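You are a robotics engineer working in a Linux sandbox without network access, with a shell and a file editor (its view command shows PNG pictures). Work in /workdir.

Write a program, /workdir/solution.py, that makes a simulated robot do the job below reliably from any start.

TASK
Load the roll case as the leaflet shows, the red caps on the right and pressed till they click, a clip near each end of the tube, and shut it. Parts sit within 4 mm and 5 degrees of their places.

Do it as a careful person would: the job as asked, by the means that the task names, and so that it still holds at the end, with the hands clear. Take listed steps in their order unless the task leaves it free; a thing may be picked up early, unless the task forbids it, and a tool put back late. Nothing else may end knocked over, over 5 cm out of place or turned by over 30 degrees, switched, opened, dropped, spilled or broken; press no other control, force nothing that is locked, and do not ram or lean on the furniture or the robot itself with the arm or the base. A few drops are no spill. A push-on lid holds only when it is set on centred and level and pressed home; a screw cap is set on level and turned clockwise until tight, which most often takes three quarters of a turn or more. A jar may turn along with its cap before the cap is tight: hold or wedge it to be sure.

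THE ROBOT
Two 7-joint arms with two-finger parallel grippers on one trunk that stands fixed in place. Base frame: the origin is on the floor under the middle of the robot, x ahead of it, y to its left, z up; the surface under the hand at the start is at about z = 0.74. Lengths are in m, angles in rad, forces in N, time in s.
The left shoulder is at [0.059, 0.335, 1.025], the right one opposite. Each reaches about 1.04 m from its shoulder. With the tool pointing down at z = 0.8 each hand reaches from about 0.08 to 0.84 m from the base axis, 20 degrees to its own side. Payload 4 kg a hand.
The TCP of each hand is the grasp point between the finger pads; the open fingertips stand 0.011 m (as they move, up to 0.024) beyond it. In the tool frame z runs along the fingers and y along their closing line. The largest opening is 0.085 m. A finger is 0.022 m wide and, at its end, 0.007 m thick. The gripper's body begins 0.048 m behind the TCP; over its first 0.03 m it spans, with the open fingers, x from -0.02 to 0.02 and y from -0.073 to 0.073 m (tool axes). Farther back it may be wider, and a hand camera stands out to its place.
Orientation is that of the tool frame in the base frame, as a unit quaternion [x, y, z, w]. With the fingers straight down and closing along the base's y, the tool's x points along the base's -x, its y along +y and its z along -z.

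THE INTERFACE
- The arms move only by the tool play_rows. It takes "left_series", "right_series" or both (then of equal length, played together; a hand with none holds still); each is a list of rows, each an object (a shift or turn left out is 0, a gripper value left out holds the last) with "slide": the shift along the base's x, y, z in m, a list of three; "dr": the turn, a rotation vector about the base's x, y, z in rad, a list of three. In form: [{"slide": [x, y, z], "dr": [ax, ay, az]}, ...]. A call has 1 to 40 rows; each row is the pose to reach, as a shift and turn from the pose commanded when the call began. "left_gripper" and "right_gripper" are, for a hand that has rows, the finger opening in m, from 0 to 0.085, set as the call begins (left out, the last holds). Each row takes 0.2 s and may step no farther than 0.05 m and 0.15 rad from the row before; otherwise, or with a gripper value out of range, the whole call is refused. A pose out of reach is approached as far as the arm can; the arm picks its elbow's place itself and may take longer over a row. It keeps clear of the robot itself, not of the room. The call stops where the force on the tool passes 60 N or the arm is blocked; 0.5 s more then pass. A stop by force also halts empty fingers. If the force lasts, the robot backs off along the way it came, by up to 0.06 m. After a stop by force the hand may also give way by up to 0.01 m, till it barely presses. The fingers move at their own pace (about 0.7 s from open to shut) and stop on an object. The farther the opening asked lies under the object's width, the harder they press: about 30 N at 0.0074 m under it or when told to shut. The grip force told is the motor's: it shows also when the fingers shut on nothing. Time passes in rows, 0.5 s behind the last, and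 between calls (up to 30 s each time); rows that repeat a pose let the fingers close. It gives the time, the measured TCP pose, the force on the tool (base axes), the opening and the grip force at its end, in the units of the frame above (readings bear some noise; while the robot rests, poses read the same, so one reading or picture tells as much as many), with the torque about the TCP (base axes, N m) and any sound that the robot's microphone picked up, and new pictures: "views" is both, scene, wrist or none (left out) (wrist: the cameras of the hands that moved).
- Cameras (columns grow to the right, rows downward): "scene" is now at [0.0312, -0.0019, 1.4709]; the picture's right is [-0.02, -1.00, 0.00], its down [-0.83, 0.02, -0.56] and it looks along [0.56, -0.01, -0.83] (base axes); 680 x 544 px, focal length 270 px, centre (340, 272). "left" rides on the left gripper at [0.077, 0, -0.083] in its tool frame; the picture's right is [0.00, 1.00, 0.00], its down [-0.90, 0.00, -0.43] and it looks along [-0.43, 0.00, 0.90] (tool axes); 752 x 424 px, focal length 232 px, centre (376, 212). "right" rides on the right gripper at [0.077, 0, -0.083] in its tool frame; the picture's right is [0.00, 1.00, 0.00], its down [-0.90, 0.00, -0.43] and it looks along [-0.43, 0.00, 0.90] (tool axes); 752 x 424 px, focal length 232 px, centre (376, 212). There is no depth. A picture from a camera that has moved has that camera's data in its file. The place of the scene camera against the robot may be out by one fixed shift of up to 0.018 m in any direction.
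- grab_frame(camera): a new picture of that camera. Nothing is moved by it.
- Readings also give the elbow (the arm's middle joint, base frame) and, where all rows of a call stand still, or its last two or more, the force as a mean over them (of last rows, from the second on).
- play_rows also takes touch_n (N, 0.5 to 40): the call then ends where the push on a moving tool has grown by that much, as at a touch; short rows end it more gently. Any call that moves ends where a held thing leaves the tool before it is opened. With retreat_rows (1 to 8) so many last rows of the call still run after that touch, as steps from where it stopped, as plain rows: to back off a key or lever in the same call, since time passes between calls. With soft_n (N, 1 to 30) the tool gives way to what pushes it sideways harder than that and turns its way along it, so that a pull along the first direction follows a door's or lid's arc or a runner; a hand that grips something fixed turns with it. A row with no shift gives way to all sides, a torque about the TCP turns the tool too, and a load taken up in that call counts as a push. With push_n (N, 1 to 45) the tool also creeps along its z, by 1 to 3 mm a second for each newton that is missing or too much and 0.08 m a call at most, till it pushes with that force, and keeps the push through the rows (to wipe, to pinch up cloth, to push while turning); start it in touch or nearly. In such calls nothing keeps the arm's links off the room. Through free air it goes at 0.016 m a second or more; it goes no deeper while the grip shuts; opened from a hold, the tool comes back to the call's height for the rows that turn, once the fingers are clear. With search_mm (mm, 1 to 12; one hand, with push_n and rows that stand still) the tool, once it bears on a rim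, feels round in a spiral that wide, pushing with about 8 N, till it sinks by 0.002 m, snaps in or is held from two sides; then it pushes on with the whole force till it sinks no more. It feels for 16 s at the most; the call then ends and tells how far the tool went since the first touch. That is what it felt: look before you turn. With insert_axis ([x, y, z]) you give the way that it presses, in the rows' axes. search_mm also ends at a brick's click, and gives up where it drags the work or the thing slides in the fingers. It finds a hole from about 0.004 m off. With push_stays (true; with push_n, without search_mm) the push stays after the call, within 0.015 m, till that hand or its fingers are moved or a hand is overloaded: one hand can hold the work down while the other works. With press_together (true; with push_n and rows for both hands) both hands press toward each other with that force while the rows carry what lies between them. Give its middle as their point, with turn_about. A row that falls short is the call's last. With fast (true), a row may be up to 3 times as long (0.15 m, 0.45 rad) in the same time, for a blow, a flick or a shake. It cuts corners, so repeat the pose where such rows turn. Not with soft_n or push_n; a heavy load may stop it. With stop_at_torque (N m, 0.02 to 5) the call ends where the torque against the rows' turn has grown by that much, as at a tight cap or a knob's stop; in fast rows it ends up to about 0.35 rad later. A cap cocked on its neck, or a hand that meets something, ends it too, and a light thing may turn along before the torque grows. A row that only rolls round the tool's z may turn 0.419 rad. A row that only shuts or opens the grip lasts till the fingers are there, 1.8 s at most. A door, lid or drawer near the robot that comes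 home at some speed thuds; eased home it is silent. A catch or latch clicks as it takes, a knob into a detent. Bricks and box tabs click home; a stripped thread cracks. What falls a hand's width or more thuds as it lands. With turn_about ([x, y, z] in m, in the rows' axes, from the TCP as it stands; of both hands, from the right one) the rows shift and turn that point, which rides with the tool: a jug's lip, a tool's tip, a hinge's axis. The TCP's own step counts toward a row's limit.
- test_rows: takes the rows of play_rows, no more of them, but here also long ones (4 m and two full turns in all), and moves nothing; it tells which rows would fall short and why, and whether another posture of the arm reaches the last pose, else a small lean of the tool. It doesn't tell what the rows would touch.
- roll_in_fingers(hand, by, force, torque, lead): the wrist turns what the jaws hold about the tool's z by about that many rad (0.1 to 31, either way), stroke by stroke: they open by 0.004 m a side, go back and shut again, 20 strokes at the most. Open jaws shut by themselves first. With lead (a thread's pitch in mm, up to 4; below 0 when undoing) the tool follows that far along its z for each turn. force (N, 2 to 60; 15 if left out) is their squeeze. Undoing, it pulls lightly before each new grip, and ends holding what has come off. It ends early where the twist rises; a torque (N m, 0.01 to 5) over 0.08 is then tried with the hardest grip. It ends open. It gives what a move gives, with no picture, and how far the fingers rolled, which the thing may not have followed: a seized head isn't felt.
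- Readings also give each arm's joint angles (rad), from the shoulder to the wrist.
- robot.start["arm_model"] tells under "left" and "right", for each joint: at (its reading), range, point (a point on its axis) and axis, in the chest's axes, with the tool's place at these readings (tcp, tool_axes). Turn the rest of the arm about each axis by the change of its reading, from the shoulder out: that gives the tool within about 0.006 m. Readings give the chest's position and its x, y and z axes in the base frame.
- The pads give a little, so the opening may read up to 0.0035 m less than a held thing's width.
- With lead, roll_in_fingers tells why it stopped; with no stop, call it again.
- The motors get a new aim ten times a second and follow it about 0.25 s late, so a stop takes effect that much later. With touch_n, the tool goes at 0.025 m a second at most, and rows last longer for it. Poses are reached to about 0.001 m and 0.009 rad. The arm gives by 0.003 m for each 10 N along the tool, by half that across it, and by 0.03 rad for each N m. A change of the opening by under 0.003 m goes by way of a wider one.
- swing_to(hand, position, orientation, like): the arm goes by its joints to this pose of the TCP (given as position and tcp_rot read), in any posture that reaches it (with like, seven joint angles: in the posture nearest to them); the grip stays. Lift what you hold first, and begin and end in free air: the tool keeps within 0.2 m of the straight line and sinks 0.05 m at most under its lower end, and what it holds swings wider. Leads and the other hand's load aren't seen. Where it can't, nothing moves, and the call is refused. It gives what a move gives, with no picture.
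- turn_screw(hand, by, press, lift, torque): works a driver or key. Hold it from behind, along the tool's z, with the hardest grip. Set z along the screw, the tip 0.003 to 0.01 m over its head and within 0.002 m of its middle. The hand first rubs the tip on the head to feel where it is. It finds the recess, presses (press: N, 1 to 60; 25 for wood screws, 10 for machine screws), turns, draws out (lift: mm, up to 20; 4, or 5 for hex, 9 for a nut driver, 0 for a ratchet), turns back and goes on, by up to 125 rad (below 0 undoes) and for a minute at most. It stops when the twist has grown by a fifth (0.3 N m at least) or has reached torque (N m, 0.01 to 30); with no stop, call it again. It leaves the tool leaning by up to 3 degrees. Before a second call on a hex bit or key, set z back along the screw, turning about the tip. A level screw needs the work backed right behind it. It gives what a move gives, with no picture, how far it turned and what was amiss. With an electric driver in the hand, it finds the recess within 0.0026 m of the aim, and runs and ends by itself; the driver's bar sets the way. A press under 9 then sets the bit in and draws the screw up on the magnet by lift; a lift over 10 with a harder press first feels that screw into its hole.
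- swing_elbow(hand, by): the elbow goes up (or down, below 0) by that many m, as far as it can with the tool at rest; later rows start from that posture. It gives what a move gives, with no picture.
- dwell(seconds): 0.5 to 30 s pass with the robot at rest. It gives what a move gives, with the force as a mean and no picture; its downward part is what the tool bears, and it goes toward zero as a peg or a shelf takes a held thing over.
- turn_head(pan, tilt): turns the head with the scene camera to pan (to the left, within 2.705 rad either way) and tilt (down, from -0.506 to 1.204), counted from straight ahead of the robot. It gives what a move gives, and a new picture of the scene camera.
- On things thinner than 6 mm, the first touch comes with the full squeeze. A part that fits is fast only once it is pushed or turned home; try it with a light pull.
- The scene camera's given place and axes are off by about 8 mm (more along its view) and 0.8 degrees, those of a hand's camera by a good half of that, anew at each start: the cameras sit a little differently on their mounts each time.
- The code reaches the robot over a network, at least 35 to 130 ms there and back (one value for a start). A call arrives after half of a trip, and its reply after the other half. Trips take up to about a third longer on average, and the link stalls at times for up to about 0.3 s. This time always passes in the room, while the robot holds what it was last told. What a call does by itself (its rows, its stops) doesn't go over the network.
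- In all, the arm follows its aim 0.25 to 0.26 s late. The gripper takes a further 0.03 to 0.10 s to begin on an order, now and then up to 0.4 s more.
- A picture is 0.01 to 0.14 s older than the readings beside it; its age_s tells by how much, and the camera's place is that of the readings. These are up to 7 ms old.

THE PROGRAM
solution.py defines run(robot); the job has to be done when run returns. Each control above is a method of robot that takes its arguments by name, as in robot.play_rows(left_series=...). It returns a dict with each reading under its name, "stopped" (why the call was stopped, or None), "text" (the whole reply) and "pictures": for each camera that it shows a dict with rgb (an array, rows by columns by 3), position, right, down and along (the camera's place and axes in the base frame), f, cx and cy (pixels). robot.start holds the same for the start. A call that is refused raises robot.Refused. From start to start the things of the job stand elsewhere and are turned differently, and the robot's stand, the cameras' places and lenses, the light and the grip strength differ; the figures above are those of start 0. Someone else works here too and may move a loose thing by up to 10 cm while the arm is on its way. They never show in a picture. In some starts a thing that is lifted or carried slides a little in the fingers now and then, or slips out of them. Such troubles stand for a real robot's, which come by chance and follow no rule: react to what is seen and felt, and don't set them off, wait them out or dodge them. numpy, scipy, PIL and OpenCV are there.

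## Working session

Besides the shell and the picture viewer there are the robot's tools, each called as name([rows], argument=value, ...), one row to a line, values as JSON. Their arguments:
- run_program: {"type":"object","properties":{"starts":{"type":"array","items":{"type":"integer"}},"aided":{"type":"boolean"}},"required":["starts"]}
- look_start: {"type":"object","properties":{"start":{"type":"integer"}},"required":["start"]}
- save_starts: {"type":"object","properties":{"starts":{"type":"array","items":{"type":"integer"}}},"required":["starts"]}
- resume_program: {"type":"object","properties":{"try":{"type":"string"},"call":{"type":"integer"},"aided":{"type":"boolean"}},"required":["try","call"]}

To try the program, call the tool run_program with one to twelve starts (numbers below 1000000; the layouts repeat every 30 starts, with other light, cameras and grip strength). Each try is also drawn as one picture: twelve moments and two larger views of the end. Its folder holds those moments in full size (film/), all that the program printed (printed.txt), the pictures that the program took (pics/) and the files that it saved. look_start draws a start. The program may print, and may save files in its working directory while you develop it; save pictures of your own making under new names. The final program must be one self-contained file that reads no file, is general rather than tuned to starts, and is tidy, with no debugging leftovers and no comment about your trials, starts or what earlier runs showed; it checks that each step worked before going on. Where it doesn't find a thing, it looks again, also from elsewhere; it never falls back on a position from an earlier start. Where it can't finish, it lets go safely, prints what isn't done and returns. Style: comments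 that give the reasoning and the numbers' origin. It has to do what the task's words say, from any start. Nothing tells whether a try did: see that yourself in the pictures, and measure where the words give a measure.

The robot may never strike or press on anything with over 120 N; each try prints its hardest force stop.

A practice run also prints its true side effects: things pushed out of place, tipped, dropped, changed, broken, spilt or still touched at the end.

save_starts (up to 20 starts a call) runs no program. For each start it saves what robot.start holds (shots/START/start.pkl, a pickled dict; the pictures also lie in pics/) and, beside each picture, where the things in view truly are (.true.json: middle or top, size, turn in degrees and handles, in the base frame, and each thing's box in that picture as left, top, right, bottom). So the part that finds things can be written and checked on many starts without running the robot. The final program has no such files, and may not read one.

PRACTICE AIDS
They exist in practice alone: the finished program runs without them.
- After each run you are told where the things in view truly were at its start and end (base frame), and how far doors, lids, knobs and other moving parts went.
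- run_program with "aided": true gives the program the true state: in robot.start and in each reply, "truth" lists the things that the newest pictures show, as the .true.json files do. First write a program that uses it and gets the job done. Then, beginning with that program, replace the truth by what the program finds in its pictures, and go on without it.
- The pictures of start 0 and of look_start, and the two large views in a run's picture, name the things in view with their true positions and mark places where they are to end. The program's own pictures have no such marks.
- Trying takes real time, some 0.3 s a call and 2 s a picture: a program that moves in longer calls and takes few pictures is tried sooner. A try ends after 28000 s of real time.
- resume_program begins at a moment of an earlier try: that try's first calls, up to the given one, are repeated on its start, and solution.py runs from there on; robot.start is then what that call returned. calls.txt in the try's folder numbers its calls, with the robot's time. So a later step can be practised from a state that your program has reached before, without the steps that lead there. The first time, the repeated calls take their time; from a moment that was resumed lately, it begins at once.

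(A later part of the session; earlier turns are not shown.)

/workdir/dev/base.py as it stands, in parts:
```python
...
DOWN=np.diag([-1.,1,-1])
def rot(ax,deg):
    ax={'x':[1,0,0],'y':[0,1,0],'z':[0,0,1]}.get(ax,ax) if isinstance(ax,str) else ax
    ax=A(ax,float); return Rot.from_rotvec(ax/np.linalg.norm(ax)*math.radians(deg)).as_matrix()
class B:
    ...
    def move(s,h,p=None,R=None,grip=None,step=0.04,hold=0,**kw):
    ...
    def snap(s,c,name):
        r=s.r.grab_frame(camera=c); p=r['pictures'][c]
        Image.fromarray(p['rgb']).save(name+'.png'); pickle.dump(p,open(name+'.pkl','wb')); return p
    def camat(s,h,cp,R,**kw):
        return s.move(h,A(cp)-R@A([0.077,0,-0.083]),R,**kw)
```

run_program(starts=[0], aided=true)

```text
start 0: the program ran to its end; ended at 41 s after 38 calls; force stops 0; side effects: none; picture: runs/004_start0/film.png
truly, at the start (base frame, m): roll case middle [0.582, -0.036, 0.774], turned -88.0 degrees; clear film roll middle [0.57, 0.298, 0.762], turned -78.0 degrees; aluminium foil roll middle [0.585, 0.23, 0.762], turned -78.0 degrees; parchment roll middle [0.555, 0.367, 0.763], turned -78.0 degrees; roll spindle middle [0.559, -0.266, 0.764], turned -86.0 degrees; roll spindle middle [0.563, -0.314, 0.764], turned -86.0 degrees; roll spindle middle [0.567, -0.362, 0.764], turned -86.0 degrees; guide tube middle [0.571, -0.41, 0.764], turned -86.0 degrees; guide clip middle [0.405, 0.076, 0.759], turned -90.0 degrees; guide clip middle [0.405, 0.03, 0.759], turned -90.0 degrees; spindle cap middle [0.41, -0.009, 0.754], turned -163.0 degrees; spindle cap middle [0.421, -0.081, 0.754], turned 11.0 degrees; spindle cap middle [0.344, -0.142, 0.75], turned 175.0 degrees; roll case lid middle [0.74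, -0.03, 0.917], turned to 112.0 degrees (shut 0.0, open 112.0); roll tray middle [0.57, 0.298, 0.745], turned -78.0 degrees; spindle tray middle [0.565, -0.337, 0.752], turned -86.0 degrees
truly, at the end (base frame, m): roll case middle [0.582, -0.036, 0.774], turned -88.0 degrees; clear film roll middle [0.57, 0.298, 0.762], turned -78.0 degrees; aluminium foil roll middle [0.585, 0.23, 0.762], turned -78.0 degrees; parchment roll middle [0.555, 0.367, 0.763], turned -78.0 degrees; roll spindle middle [0.559, -0.266, 0.764], turned -86.0 degrees; roll spindle middle [0.563, -0.314, 0.764], turned -86.0 degrees; roll spindle middle [0.567, -0.362, 0.764], turned -86.0 degrees; guide tube middle [0.571, -0.41, 0.764], turned -86.0 degrees; guide clip middle [0.405, 0.076, 0.759], turned -90.0 degrees; guide clip middle [0.405, 0.03, 0.759], turned -90.0 degrees; spindle cap middle [0.41, -0.009, 0.754], turned -163.0 degrees; spindle cap middle [0.421, -0.081, 0.754], turned 11.0 degrees; spindle cap middle [0.344, -0.142, 0.75], turned 175.0 degrees; spindle tray middle [0.565, -0.337, 0.752], turned -86.0 degrees; roll tray middle [0.57, 0.298, 0.745], turned -78.0 degrees; roll case lid middle [0.74, -0.03, 0.917], turned to 112.0 degrees (shut 0.0, open 112.0)
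truly, parts that move: roll case lid turns from 0 (shut) to 112 (open) degrees: 112 at the start, 112 to 112 on the way, 112 at the end
1.934, 0.508, 1.206]
left to [0.6731 0.38   0.9158] err [-0.8 -0.7  0.2] 0.24 F [0.4, -0.3, -0.4] gap 0.0853 0.1 None J [-0.567, 0.623, -0.628, 1.967, 2.194, 0.271, 1.204]
left to [0.5131 0.38   0.9958] err [-0.7  0.4  0.6] 0.18 F [0.1, -0.2, -0.2] gap 0.0853 0.0 None J [-1.218, 0.171, -1.103, 2.307, 2.311, 0.03, 1.023]
right to [ 0.55  -0.036  0.93 ] err [-1.4 -0.5  1.4] 0.11 F [0.4, 0.4, 0.2] gap 0.0851 0.0 None J [0.086, 0.944, -1.082, 1.176, 0.806, 1.443, 2.093]
right to [ 0.58 -0.1   0.84] err [-1.   1.6  0.9] 0.11 F [-0.4, -0.7, 0.0] gap 0.0851 0.0 None J [-0.049, 1.051, -1.04, 1.307, 0.901, 1.271, 2.131]
right to [0.58 0.03 0.84] err [-0.1  0.6 -0.6] 0.26 F [0.5, -0.5, 0.3] gap 0.0851 0.1 None J [0.264, 1.14, -0.979, 0.988, 0.878, 1.379, 2.093]
right to [0.42 0.03 0.84] err [-1.2 -1.3  0.2] 0.34 F [1.3, -0.6, 0.0] gap 0.0851 0.0 None J [0.236, 0.949, -1.035, 1.564, 0.881, 1.148, 1.67]
right to [0.42 0.05 0.8 ] err [-1.1  0.  -0.4] 0.11 F [-0.2, 0.7, 0.1] gap 0.0851 0.0 None J [0.302, 1.026, -0.981, 1.531, 0.923, 1.1, 1.641]
right to [ 0.42 -0.05  0.8 ] err [-1.1 -1.3 -1. ] 0.28 F [-0.3, -0.2, 0.4] gap 0.0851 0.1 None J [0.061, 0.944, -1.011, 1.789, 0.963, 0.99, 1.663]
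right to [ 0.42 -0.05  0.86] err [-0.7 -0.8 -2.1] 0.0 F [-0.3, 0.8, 0.5] gap 0.0851 0.0 None J [0.026, 0.859, -1.093, 1.731, 0.85, 1.105, 1.744]
right to [ 0.42 -0.33  0.86] err [ 0.4 -1.9  0.1] 0.16 F [-0.8, 0.9, -0.5] gap 0.0851 0.2 None J [-0.81, 0.784, -1.255, 2.037, 0.899, 1.028, 2.241]
right to [ 0.42 -0.33  0.81] err [ 0.6 -1.9 -0.4] 0.0 F [-0.1, 0.0, 0.1] gap 0.0851 0.0 None J [-0.737, 0.857, -1.129, 2.089, 1.03, 0.922, 2.142]
right to [ 0.6  -0.33  0.81] err [-0.2 -0.6 -0.3] 0.11 F [0.2, 0.6, -1.2] gap 0.0851 0.1 None J [-0.52, 1.077, -1.068, 1.452, 0.976, 1.197, 2.456]
right to [ 0.76 -0.33  0.81] err [ 0.4 -2.5  2.9] 0.11 F [0.3, -0.3, -1.0] gap 0.0851 0.1 None J [-0.192, 1.318, -0.991, 0.541, 0.948, 1.511, 2.887]
right to [ 0.6  -0.33  0.95] err [ 2.3  0.5 -0.1] 0.0 F [0.0, 0.0, -0.3] gap 0.0851 0.1 None J [-0.52, 0.909, -1.176, 1.265, 0.822, 1.466, 2.576]
left to [0.42 0.28 0.82] err [0.4 0.2 1. ] 0.26 F [-0.4, -0.1, 0.4] gap 0.0853 0.2 None J [0.466, 0.508, 0.442, 2.107, 2.772, -0.6, 0.236]
left to [0.36 0.26 0.8 ] err [-0.5  0.9  0.8] 0.41 F [-0.6, 0.1, -0.8] gap 0.0853 0.1 None J [0.531, 0.478, 0.396, 2.302, 2.707, -0.426, 0.225]
left to [0.36 0.26 0.95] err [1.1 0.8 1.1] 0.34 F [0.1, -0.1, -0.5] gap 0.0853 0.1 None J [0.777, 0.126, 0.618, 2.082, 3.054, -0.955, -0.112]
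```

```bash
cd /workdir; ls runs/004_start0 runs/004_start0/pics; head -c 2500 runs/004_start0/printed.txt; cat > dev/up.py <<'E'
import sys
from PIL import Image
# up.py out scale rot cols files...
out,sc,ro,cols=sys.argv[1],float(sys.argv[2]),int(sys.argv[3]),int(sys.argv[4])
ims=[]
for f in sys.argv[5:]:
    box=None
    if ':' in f: f,b=f.split(':'); box=[int(v) for v in b.split(',')]
    im=Image.open(f).convert('RGB')
    if box: im=im.crop(box)
    im=im.rotate(ro,expand=True); ims.append(im.resize((int(im.width*sc),int(im.height*sc)),Image.LANCZOS))
w=max(i.width for i in ims);h=max(i.height for i in ims)
W=Image.new('RGB',(w*cols,h*((len(ims)+cols-1)//cols)))
for k,i in enumerate(ims): W.paste(i,(w*(k%cols),h*(k//cols)))
W.save(out)
E
cd runs/004_start0; python3 ../../dev/up.py ../../dev/a.png 1.3 180 2 leaf0.png leaf1.png leaf2.png leaf3.png leaf4.png
```

```text
runs/004_start0:
calls.txt
case0.pkl
case0.png
case1.pkl
case1.png
case2.pkl
case2.png
film
film.png
fit0.pkl
fit0.png
fit1.pkl
fit1.png
fit2.pkl
fit2.png
leaf0.pkl
leaf0.png
leaf1.pkl
leaf1.png
leaf2.pkl
leaf2.png
leaf3.pkl
leaf3.png
leaf4.pkl
leaf4.png
pics
printed.txt
ro0.pkl
ro0.png
ro1.pkl
ro1.png
scene.pkl
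scene.png
solution.py
sp0.pkl
sp0.png
sp1.pkl
sp1.png
sp2.pkl
sp2.png

runs/004_start0/pics:
000_left.json
000_left.png
000_right.json
000_right.png
000_scene.json
000_scene.png
002_left.json
002_left.png
004_left.json
004_left.png
007_left.json
007_left.png
009_left.json
009_left.png
011_left.json
011_left.png
014_scene.json
014_scene.png
016_right.json
016_right.png
019_right.json
019_right.png
021_right.json
021_right.png
023_right.json
023_right.png
025_right.json
025_right.png
028_right.json
028_right.png
033_right.json
033_right.png
035_right.json
035_right.png
037_right.json
037_right.png
041_left.json
041_left.png
043_left.json
043_left.png
left to [0.6131 0.31   0.9758] err [-0.1  0.6  0.1] 0.12 F [-0.1, -0.2, -0.2] gap 0.0853 0.0 None J [-0.377, 0.353, -0.546, 2.091, 1.803, 0.232, 1.361]
time_s: 2.9
left_position: [0.613, 0.3106, 0.9759]
left_tcp_rot: [-0.001, 0.924, 0.0, 0.383]
left_ft_force: [-0.1, -0.2, -0.2]
left_moment: [-0.02, 0.05, 0.0]
left_finger_gap: 0.0853
left_finger_force: 0.0
left_joint angles: [-0.377, 0.353, -0.546, 2.091, 1.803, 0.232, 1.361]
left_elbow: [0.1906, 0.3888, 1.4215]
right_position: [0.4668, -0.2788, 1.0532]
right_tcp_rot: [0.0, 1.0, 0.0, 0.001]
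right_ft_force: [-0.2, -0.6, 0.3]
right_moment: [-0.01, -0.04, 0.0]
right_finger_gap: 0.0851
right_finger_force: 0.0
right_joint angles: [-0.7, 0.611, -1.422, 1.52, 0.606, 1.527, 2.421]
right_elbow: [0.2331, -0.4897, 1.3729]
left joints allow a turn about the tool's z of: [2.967, -4.538]
chest position: [-0.0, -0.0001, 1.0249]
chest axes: [[1.0, 0.0, 0.0], [0.0, 1.0, 0.0], [0.0, 0.0, 1.0]]
head pan, tilt: [-0.023, 0.974]
dict_keys(['stopped', 'text', 'time_s', 'left_position', 'left_tcp_rot', 'left_ft_force', 'left_moment', 'left_finger_gap', 'left_finger_force', 'left_joint angles', 'left_elbow', 'right_position', 'right_tcp_rot', 'right_ft_force', 'right_moment', 'right_finger_gap', 'right_finger_force', 'right_joint angles', 'right_elbow', "left joints allow a turn about the tool's z of", 'chest position', 'chest axes', 'head pan, tilt', 'truth', 'pictures'])
left to [0.6931 0.38   1.0158] err [-0.5 -0.1 -0.3] 0.32 F [-0.1, -0.6, 0.0] gap 0.0853 0.1 None J [-0.716, 0.545, -0.878, 1.766, 1.14, 0.377, 2.272]
left to [0.6931 0.24   1.0158] err [-0.3  0.8  0.9] 0.27 F [0.2, -0.1, -0.6] gap 0.0853 0.1 None J [-0.281, 0.504, -0.717, 1.749, 1.281, 0.511, 1.876]
left to [0.6731 0.24   0.9158] err [-0.4 -1.4 -0.1] 0.12 F [-0.5, -0.5, -0.2] gap 0.0853 0.1 None J [-0.209, 0.637, -0.63, 1.943, 1.934, 0.508, 1.206]
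left to [0.6731 0.38   0.9158] err [-0.8 -0.7  0.2] 0.24 F [0.4, -0.3, -0.4] gap 0.0853 0.1 None J [-0.567, 0.623, -0.628, 1.967, 2.194, 0.271, 1.204]
left to [0.5131 0.38   0.9958] err [-0.7  0.4  0.6] 0.18 F [0.1, -0.2, -0.2] gap 0.0853 0.0 None J [-1.218, 0.171, -1.103, 2.307, 2.311, 0.03, 1.023]
right to [ 0.55  -0.036  0.93 ] err [-1.4 -0.5  1.4] 0.11 F [0.4, 0.4, 0.2] gap 0.0851 0.0 None J [0.086, 0.944, -1.082, 1.176, 0.806, 1.443, 2.093]
right to [ 0.58 -0.1   0.84] err [-1.   1.6  0.9] 0.11 F [-0.4, -0.7, 0.0] gap 0.0851 0.0 None J [-0.049, 1.051, -1.04, 1.307, 0.901, 1.271, 2.131]
right to [0.58 0.03 0.84] err
```

View /workdir/dev/a.png

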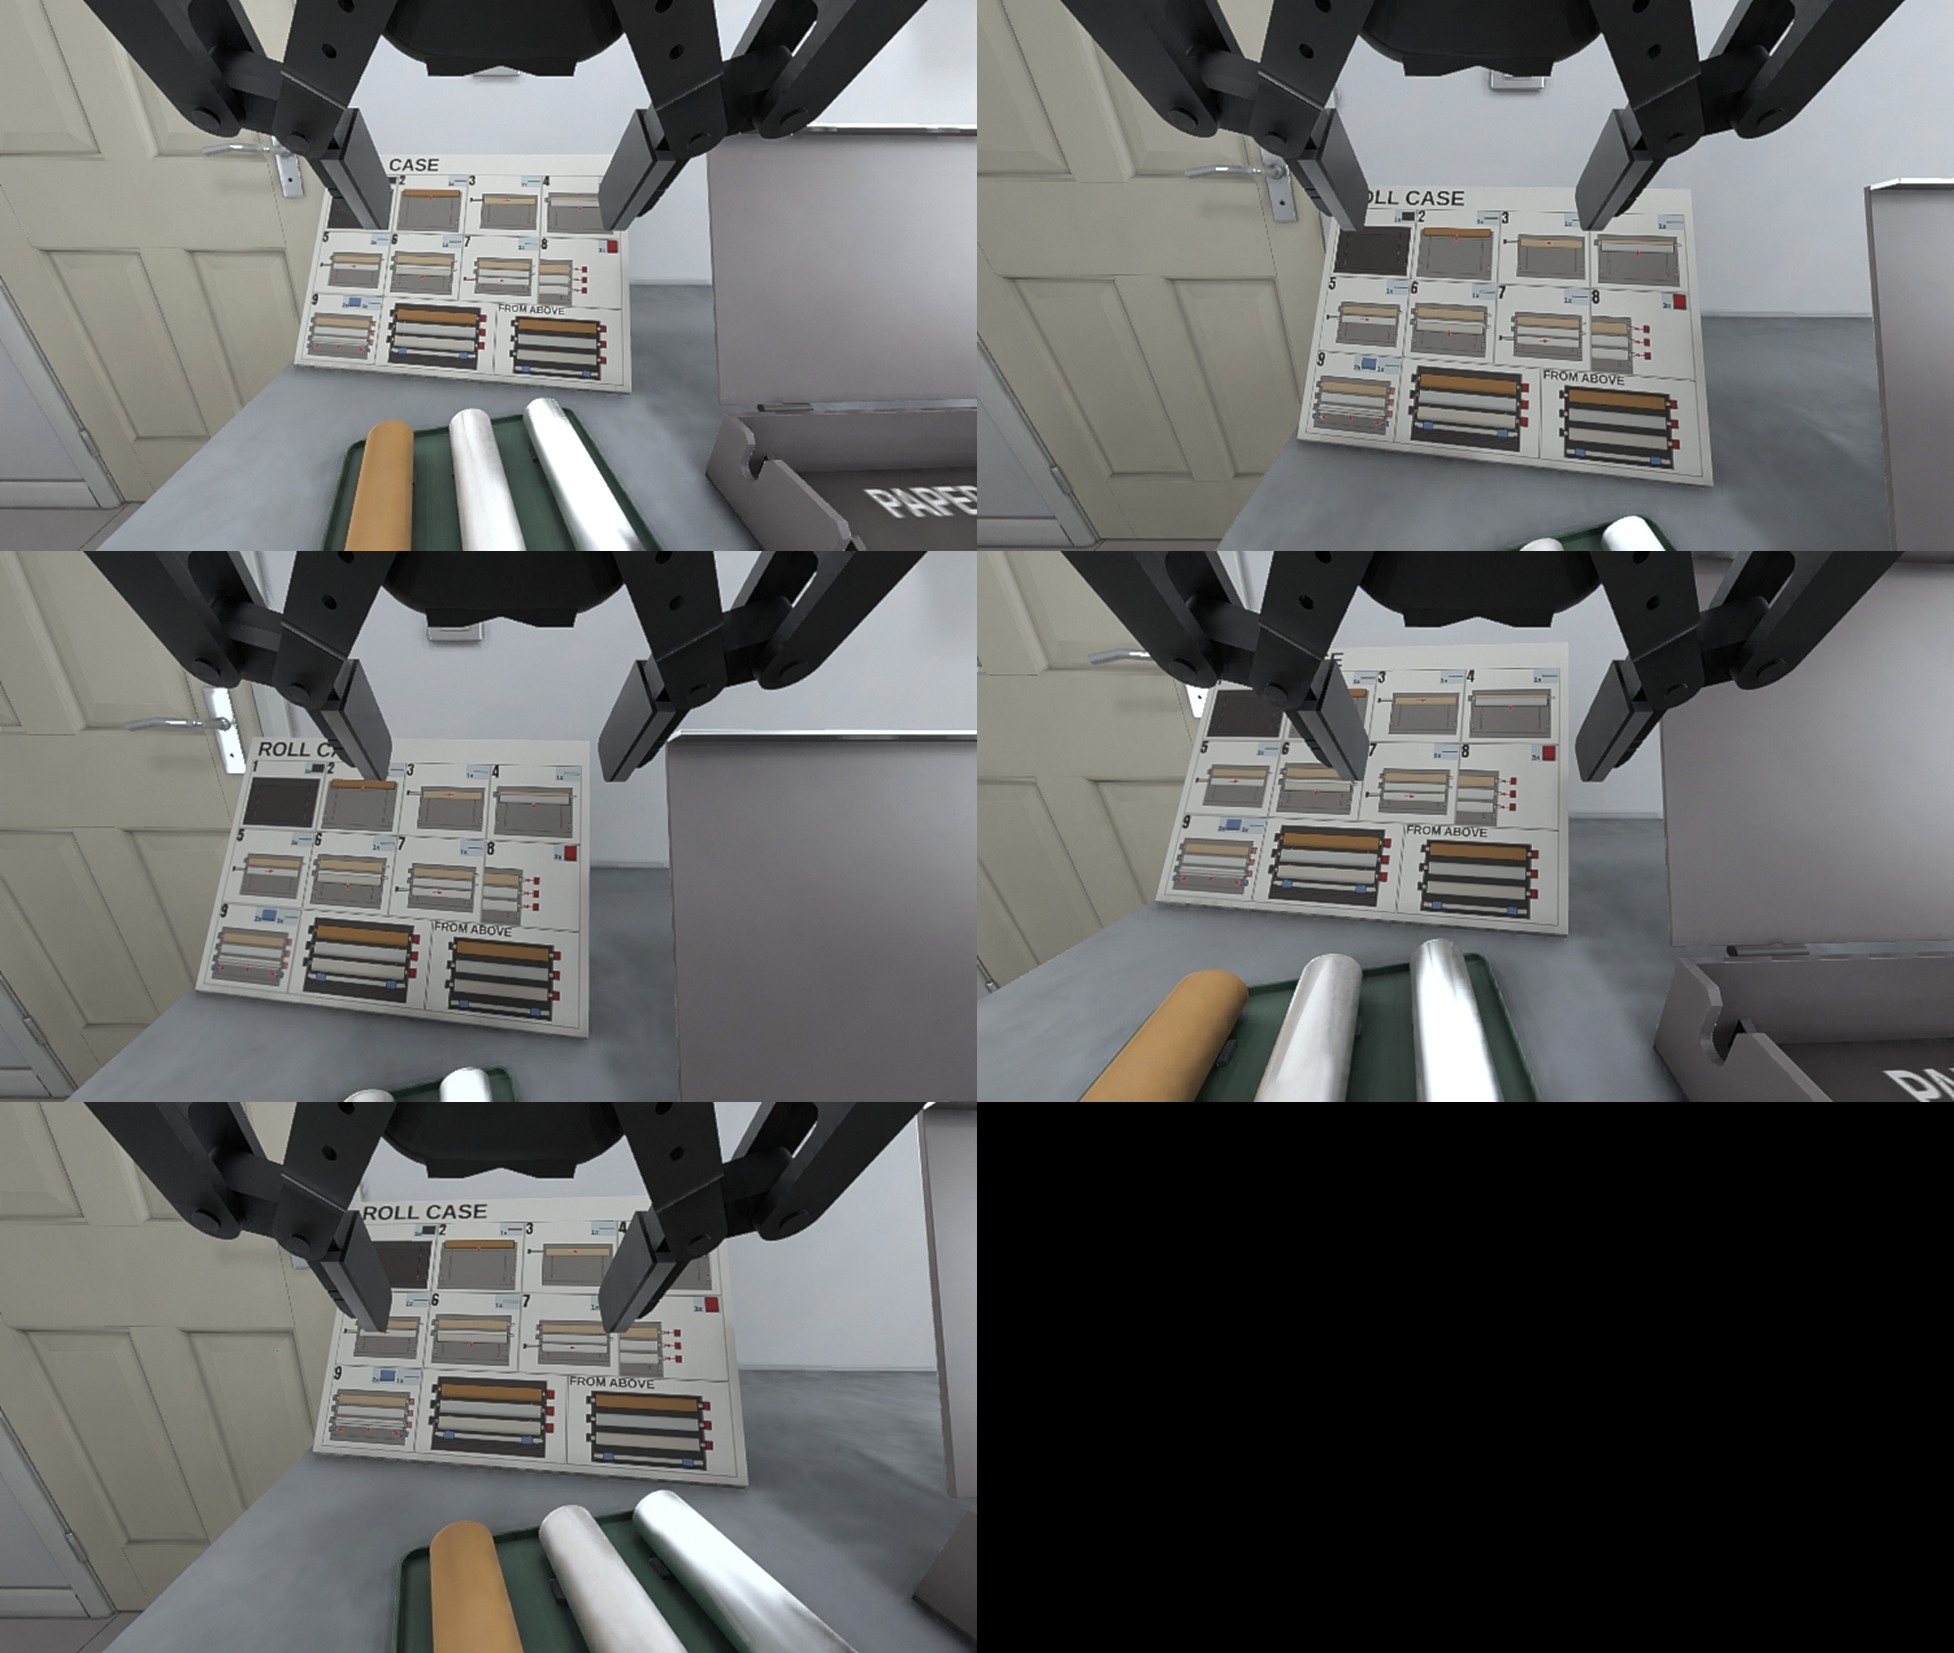

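```bash
cd /workdir/runs/004_start0; python3 ../../dev/up.py ../../dev/a.png 1.3 180 2 case0.png case1.png case2.png fit0.png fit1.png fit2.png;  python3 ../../dev/up.py ../../dev/b.png 1.3 180 2 sp0.png sp1.png sp2.png ro0.png ro1.png
```

```text
(no output)
```

View /workdir/dev/a.png

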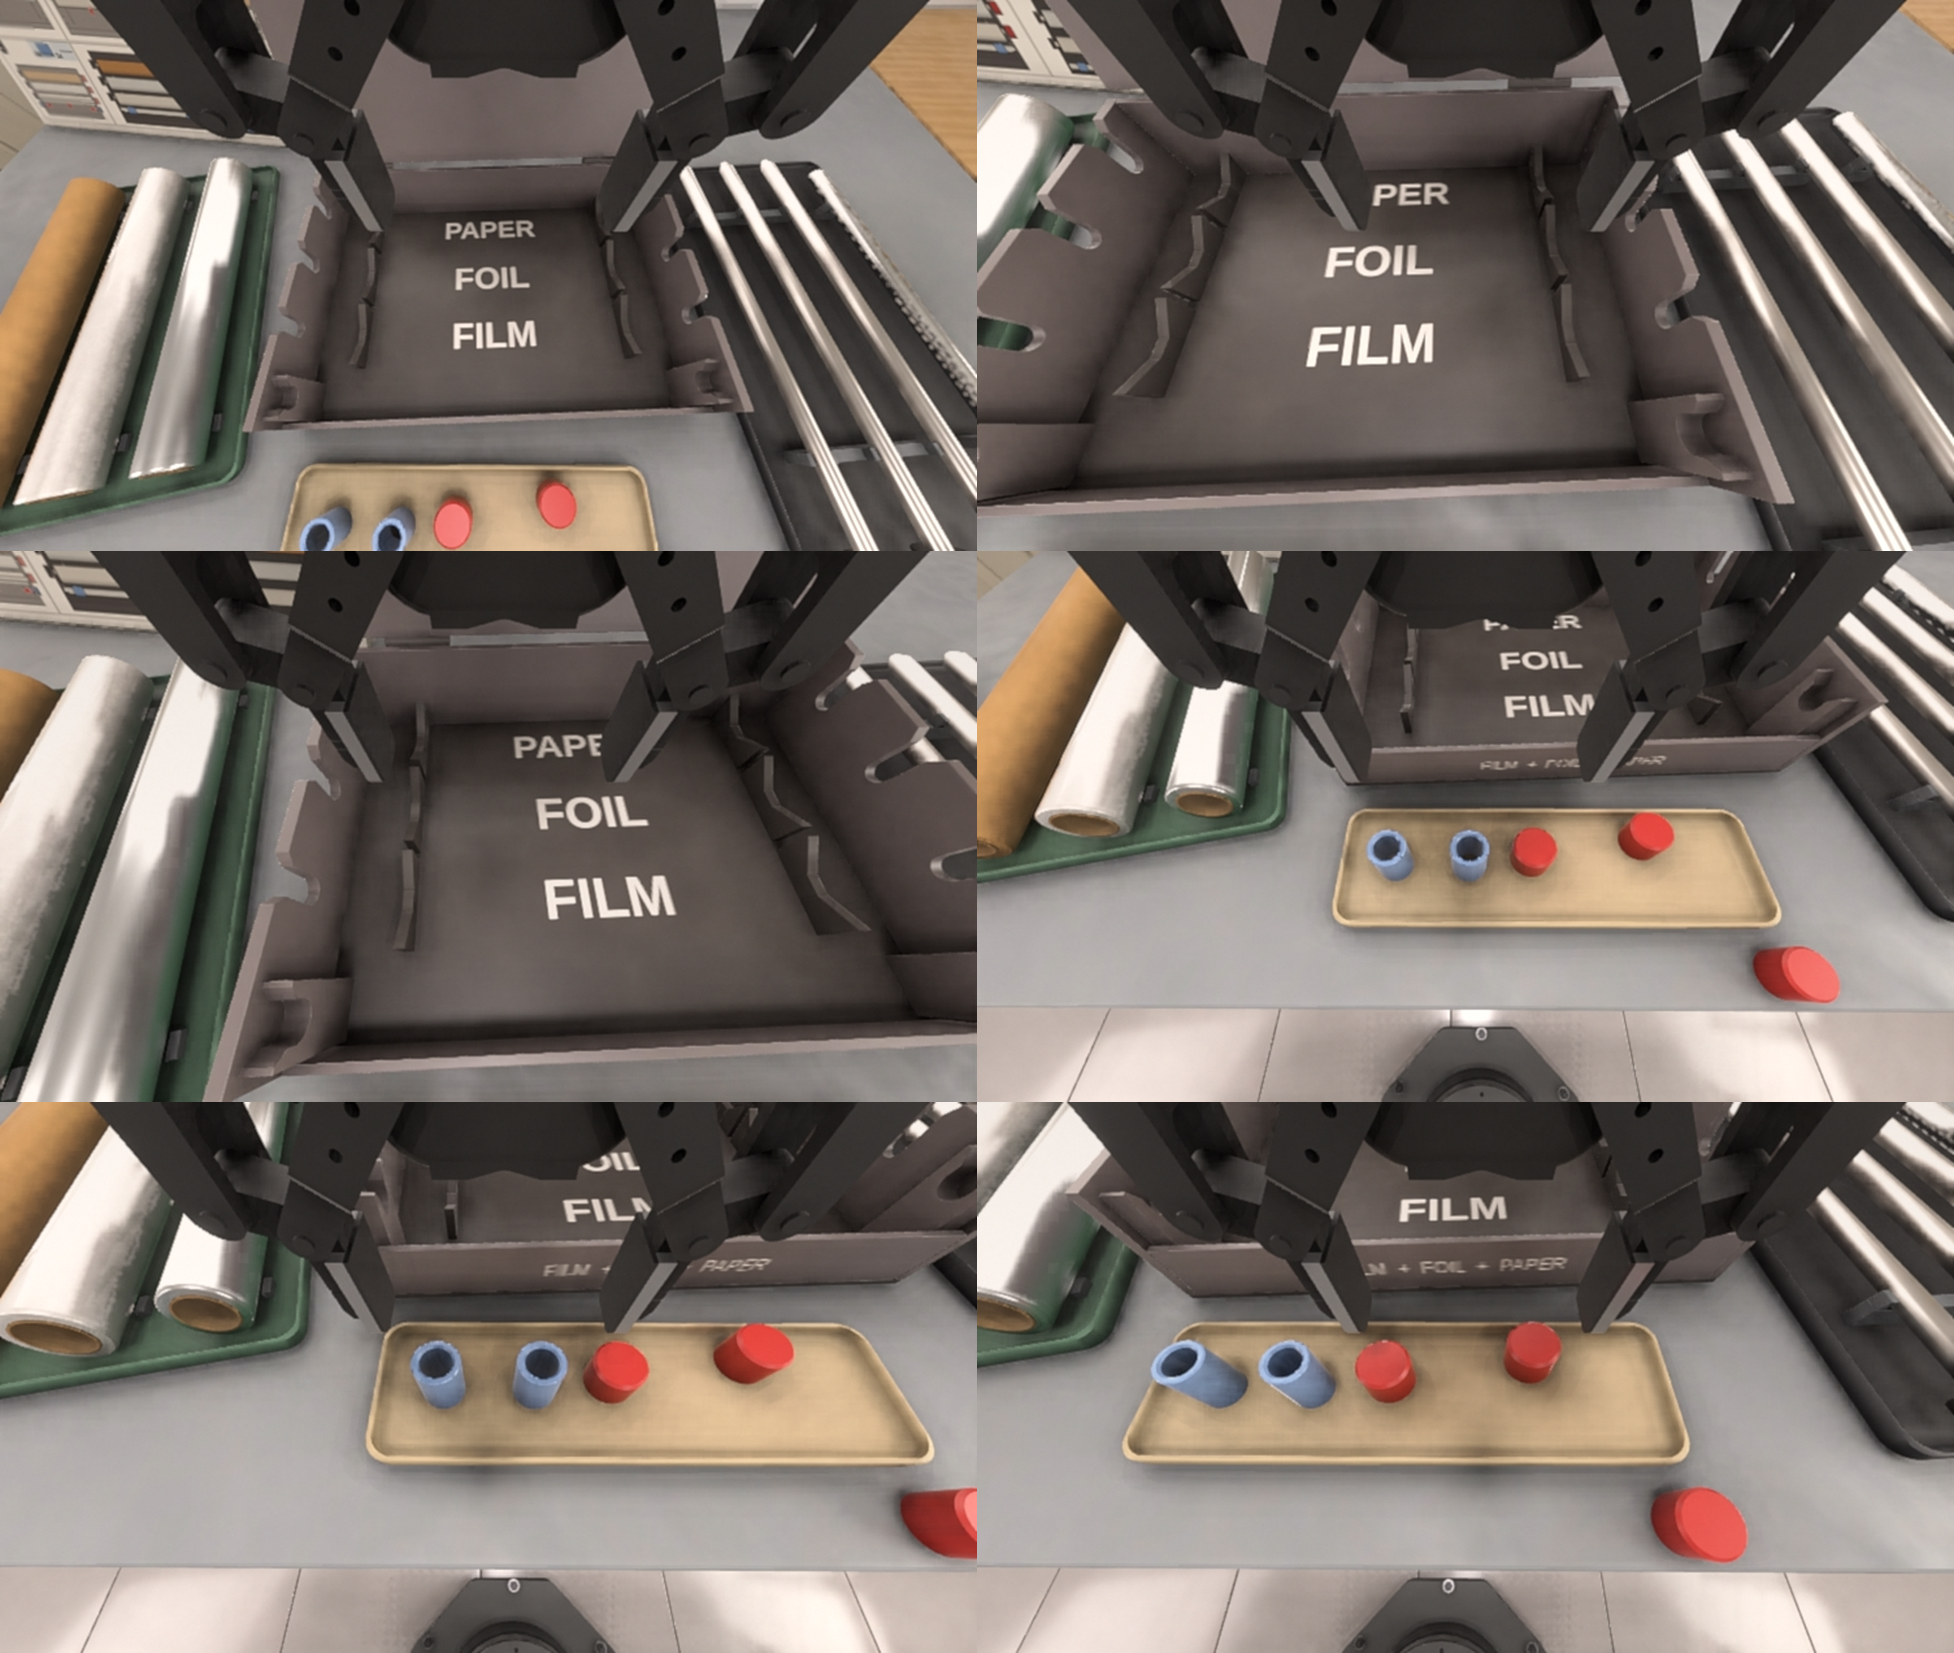

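View /workdir/dev/b.png

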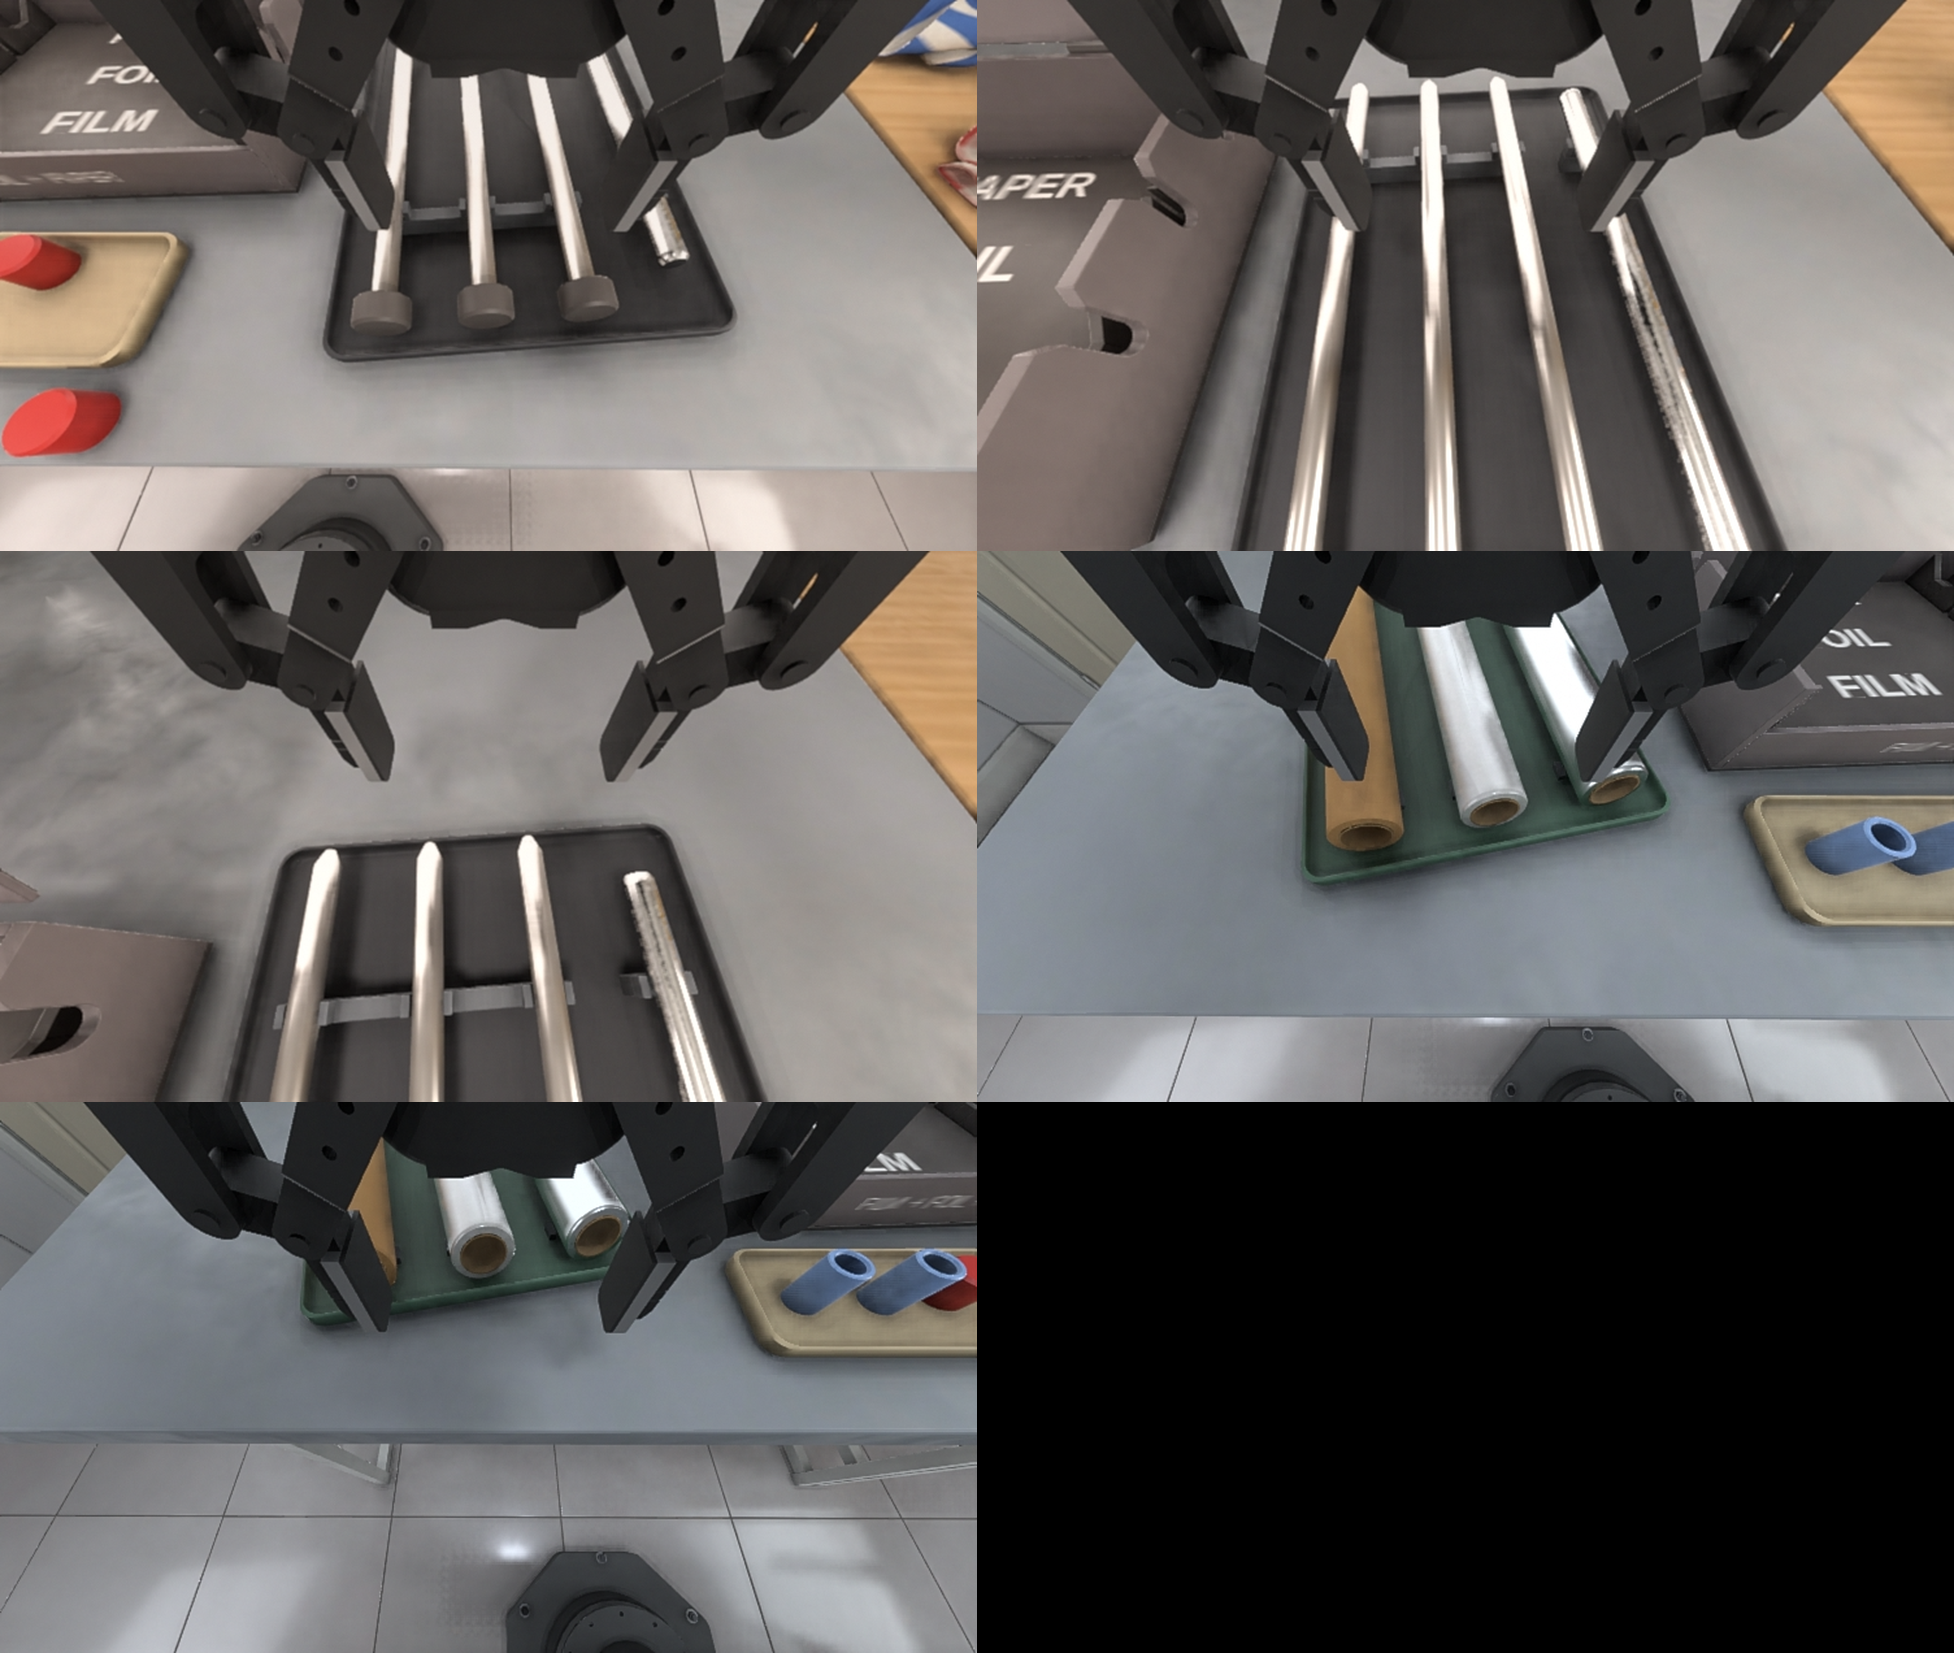

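```bash
cd /workdir; cat > dev/geo.py <<'E'
import numpy as np,pickle,json,cv2
from PIL import Image
A=np.array
def load(f):
    if f.endswith('.pkl'): return pickle.load(open(f,'rb'))
    p={k:(A(v) if isinstance(v,list) else v) for k,v in json.load(open(f[:-4]+'.json')).items()}; p['rgb']=A(Image.open(f).convert('RGB')); return p
def ray(p,u,v):
    d=p['along']+p['right']*(u-p['cx'])/p['f']+p['down']*(v-p['cy'])/p['f']; return d/np.linalg.norm(d)
def tri(obs):
    M=np.zeros((3,3));b=np.zeros(3)
    for p,u,v in obs:
        d=ray(p,u,v);Q=np.eye(3)-np.outer(d,d);M+=Q;b+=Q@p['position']
    return np.linalg.solve(M,b)
def proj(p,X):
    d=A(X)-p['position']; z=d@p['along']
    return np.stack([p['cx']+p['f']*(d@p['right'])/z,p['cy']+p['f']*(d@p['down'])/z],-1)
def warp(p,o,ex,ey,w,h):
    g=o+np.arange(w)[None,:,None]*ex+np.arange(h)[:,None,None]*ey
    uv=proj(p,g).astype(np.float32)-0.5
    return cv2.remap(p['rgb'],uv[...,0],uv[...,1],cv2.INTER_CUBIC)
E
python3 - <<'E'
import sys; sys.path.insert(0,'dev')
from geo import *
L=[load(f'runs/004_start0/leaf{i}.pkl') for i in range(5)]
def c(i,x,y):
    x-=977*(i%2); y-=551*(i//2); return L[i],752-x/1.3,424-y/1.3
print(tri([c(0,631,391),c(1,1712,485),c(2,588,1036),c(3,1567,934),c(4,747,1485)]))
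print(tri([c(0,295,363),c(1,1298,438),c(2,196,989),c(3,1156,902),c(4,313,1450)]))
print(tri([c(1,1691,190),c(2,586,741),c(3,1568,643)]))
E
```

```text
[0.7819324  0.1469042  0.73935807]
[0.83259761 0.56354827 0.74035422]
[0.92626374 0.13108079 0.99789608]
```

```bash
cd /workdir; cat dev/base.py > solution.py; cat >> solution.py <<'E'
def run(robot):
    b=B(robot)
    o=A([0.7819,0.1469,0.74]); ex=A([0.0507,0.4166,0]); ey=A([0.1443,-0.0158,0.258])
    n=np.cross(ey,ex); n/=np.linalg.norm(n)
    R=rot('z',-7)@rot('y',-45)@DOWN
    b.camat('left',[0.56,0.31,0.98],R)
    k=0
    for v in (0.85,0.55,0.25):
        for u in ((0.25,0.5,0.75) if k!=3 else (0.75,0.5,0.25)):
            b.camat('left',o+ex*u+ey*v+n*0.135,R,hold=2); b.snap('left',f'leaf{k}'); k+=1
    b.camat('left',[0.50,0.38,1.05],R)
    b.move('left',[0.45,0.45,1.05],DOWN)
    C=A([0.582,-0.036,0]); Y=rot('z',2)
    def at(x,y,z): return C+Y@A([x,y,z])
    b.move('right',at(-0.04,-0.05,0.95),DOWN)
    k=0
    for x,y,z,a in [(-0.06,-0.08,0.85,90),(-0.0,-0.08,0.85,90),(0.03,-0.08,0.85,90),(0.03,0.0,0.85,90),(-0.06,0.0,0.85,90),(-0.06,0.1,0.83,90),(0.03,0.1,0.83,90),(-0.05,0.05,0.88,0),(-0.05,-0.05,0.88,0),
      (-0.06,0.05,0.85,-90),(0.03,0.05,0.85,-90),(0.03,-0.1,0.83,-90),(-0.06,-0.1,0.83,-90),(-0.06,-0.22,0.83,-90)]:
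        b.move('right',at(x,y,z),Y@rot('z',a)@DOWN,hold=2); b.snap('right',f'case{k}'); k+=1
    for x,y,z,a in [(-0.06,-0.22,0.83,0),(-0.06,-0.22,0.83,90),(0.03,-0.22,0.83,90),(0.03,-0.2,0.80,90),(-0.05,-0.2,0.80,90),(-0.05,-0.2,0.9,90),(0,-0.1,0.95,0),(0.03,0.0,1.06,0)]:
        b.move('right',at(x,y,z),Y@rot('z',a)@DOWN,hold=2); b.snap('right',f'case{k}'); k+=1
    b.move('right',at(0.0,-0.1,1.0),Y@rot('y',-45)@DOWN,hold=2); b.snap('right',f'lid0')
    b.move('right',at(0.1,-0.1,1.04),Y@rot('y',-45)@DOWN,hold=2); b.snap('right',f'lid1')
    b.move('right',at(0.1,-0.0,1.04),Y@rot('y',-45)@DOWN,hold=2); b.snap('right',f'lid2')
E
```

```text
(no output)
```

run_program(starts=[0], aided=true)

```text
start 0: the program ran to its end; ended at 82 s after 72 calls; force stops 0; side effects: none; picture: runs/005_start0/film.png
truly, at the start (base frame, m): roll case middle [0.582, -0.036, 0.774], turned -88.0 degrees; clear film roll middle [0.57, 0.298, 0.762], turned -78.0 degrees; aluminium foil roll middle [0.585, 0.23, 0.762], turned -78.0 degrees; parchment roll middle [0.555, 0.367, 0.763], turned -78.0 degrees; roll spindle middle [0.559, -0.266, 0.764], turned -86.0 degrees; roll spindle middle [0.563, -0.314, 0.764], turned -86.0 degrees; roll spindle middle [0.567, -0.362, 0.764], turned -86.0 degrees; guide tube middle [0.571, -0.41, 0.764], turned -86.0 degrees; guide clip middle [0.405, 0.076, 0.759], turned -90.0 degrees; guide clip middle [0.405, 0.03, 0.759], turned -90.0 degrees; spindle cap middle [0.41, -0.009, 0.754], turned -163.0 degrees; spindle cap middle [0.421, -0.081, 0.754], turned 11.0 degrees; spindle cap middle [0.344, -0.142, 0.75], turned 175.0 degrees; roll case lid middle [0.74, -0.03, 0.917], turned to 112.0 degrees (shut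 0.0, open 112.0); roll tray middle [0.57, 0.298, 0.745], turned -78.0 degrees; spindle tray middle [0.565, -0.337, 0.752], turned -86.0 degrees
truly, at the end (base frame, m): roll case middle [0.582, -0.036, 0.774], turned -88.0 degrees; clear film roll middle [0.57, 0.298, 0.762], turned -78.0 degrees; aluminium foil roll middle [0.585, 0.23, 0.762], turned -78.0 degrees; parchment roll middle [0.555, 0.367, 0.763], turned -78.0 degrees; roll spindle middle [0.559, -0.266, 0.764], turned -86.0 degrees; roll spindle middle [0.563, -0.314, 0.764], turned -86.0 degrees; roll spindle middle [0.567, -0.362, 0.764], turned -86.0 degrees; guide tube middle [0.571, -0.41, 0.764], turned -86.0 degrees; guide clip middle [0.405, 0.076, 0.759], turned -90.0 degrees; guide clip middle [0.405, 0.03, 0.759], turned -90.0 degrees; spindle cap middle [0.41, -0.009, 0.754], turned -163.0 degrees; spindle cap middle [0.421, -0.081, 0.754], turned 11.0 degrees; spindle cap middle [0.344, -0.142, 0.75], turned 175.0 degrees; roll case lid middle [0.74, -0.03, 0.917], turned to 112.0 degrees (shut 0.0, open 112.0); fittings tray middle [0.405, -0.02, 0.745], turned -90.0 degrees; roll tray middle [0.57, 0.298, 0.745], turned -78.0 degrees
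truly, parts that move: roll case lid turns from 0 (shut) to 112 (open) degrees: 112 at the start, 112 to 112 on the way, 112 at the end
r [-85.3   2.8  19.7] 17.37 F [0.4, -0.4, -0.1] gap 0.0851 0.1 None J [0.113, 1.1, -1.372, 1.517, 1.082, 1.414, -0.244]
right to [0.6102 0.015  0.85  ] err [-85.7   2.1  17.7] 17.37 F [0.4, -0.6, 0.1] gap 0.0851 0.0 None J [0.138, 1.173, -1.335, 1.223, 1.114, 1.497, 0.005]
right to [ 0.6155 -0.1349  0.83  ] err [-87.7   2.5  19.4] 17.37 F [-0.1, 0.1, -0.3] gap 0.0851 0.1 None J [-0.234, 1.15, -1.384, 1.543, 1.134, 1.408, 0.068]
right to [ 0.5255 -0.138   0.83  ] err [-85.1   2.7  20.5] 17.37 F [0.5, -0.2, 1.0] gap 0.0851 0.2 None J [-0.278, 1.073, -1.426, 1.831, 1.11, 1.319, -0.155]
right to [ 0.5297 -0.258   0.83  ] err [-86.    2.6  18.7] 17.37 F [-1.0, 0.2, -0.7] gap 0.0851 0.1 None J [-0.609, 1.082, -1.491, 1.951, 1.131, 1.325, 0.035]
right to [ 0.5297 -0.258   0.83  ] err [-85.2   2.9  19.9] 17.29 F [-0.5, 0.4, 0.7] gap 0.0851 0.0 None J [-0.59, 1.274, -1.689, 1.946, 1.25, 1.571, 1.501]
right to [ 0.5297 -0.258   0.83  ] err [-85.4   3.1  20.1] 17.69 F [0.4, 0.4, 0.0] gap 0.0851 0.1 None J [-0.552, 1.435, -1.855, 1.951, 1.335, 1.78, 2.993]
right to [ 0.6197 -0.2548  0.83  ] err [-133.9    0.4   19.7] 17.69 F [-0.1, 0.9, 1.0] gap 0.0851 0.0 None J [-0.447, 1.62, -2.049, 1.824, 1.503, 2.049, 3.06]
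right to [ 0.619  -0.2348  0.8   ] err [-134.8    0.5   20.4] 17.69 F [-0.5, 0.4, 0.2] gap 0.0851 0.1 None J [-0.442, 1.606, -1.923, 1.841, 1.515, 1.922, 3.037]
right to [ 0.539  -0.2376  0.8   ] err [-132.8    0.4   20. ] 17.69 F [0.9, -0.3, 1.2] gap 0.0851 0.1 None J [-0.515, 1.449, -1.792, 2.087, 1.354, 1.705, 2.838]
right to [ 0.539  -0.2376  0.9   ] err [-134.8    0.3   20.3] 17.69 F [1.1, -0.6, 0.1] gap 0.0851 0.1 None J [-0.518, 1.274, -1.96, 1.962, 1.14, 1.801, 2.887]
right to [ 0.5855 -0.1359  0.95  ] err [-134.1    1.    19.4] 17.75 F [0.3, 0.3, -0.1] gap 0.0851 0.1 None J [-0.293, 0.956, -1.606, 1.613, 0.953, 1.581, 1.536]
right to [ 0.612 -0.035  1.06 ] err [-133.9    1.    21.5] 17.63 F [-0.2, -0.4, -0.2] gap 0.0851 0.1 None J [0.08, 0.857, -1.477, 1.061, 0.89, 1.838, 1.669]
right to [ 0.5855 -0.1359  1.    ] err [-136.5    1.4   20.4] 17.62 F [-0.2, -0.2, 0.4] gap 0.0851 0.1 None J [-0.391, 0.417, -1.552, 2.215, 1.426, 1.075, 0.908]
right to [ 0.6854 -0.1324  1.04  ] err [-135.1   -0.9   19. ] 17.62 F [0.5, 0.9, -1.1] gap 0.0851 0.1 None J [-0.403, 0.548, -1.468, 1.936, 1.44, 1.091, 1.222]
right to [ 0.6819 -0.0325  1.04  ] err [-135.7    1.6   19.9] 17.72 F [0.9, 0.0, -0.3] gap 0.0851 0.1 None J [0.01, 0.625, -1.297, 1.747, 1.452, 1.262, 1.143]
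```

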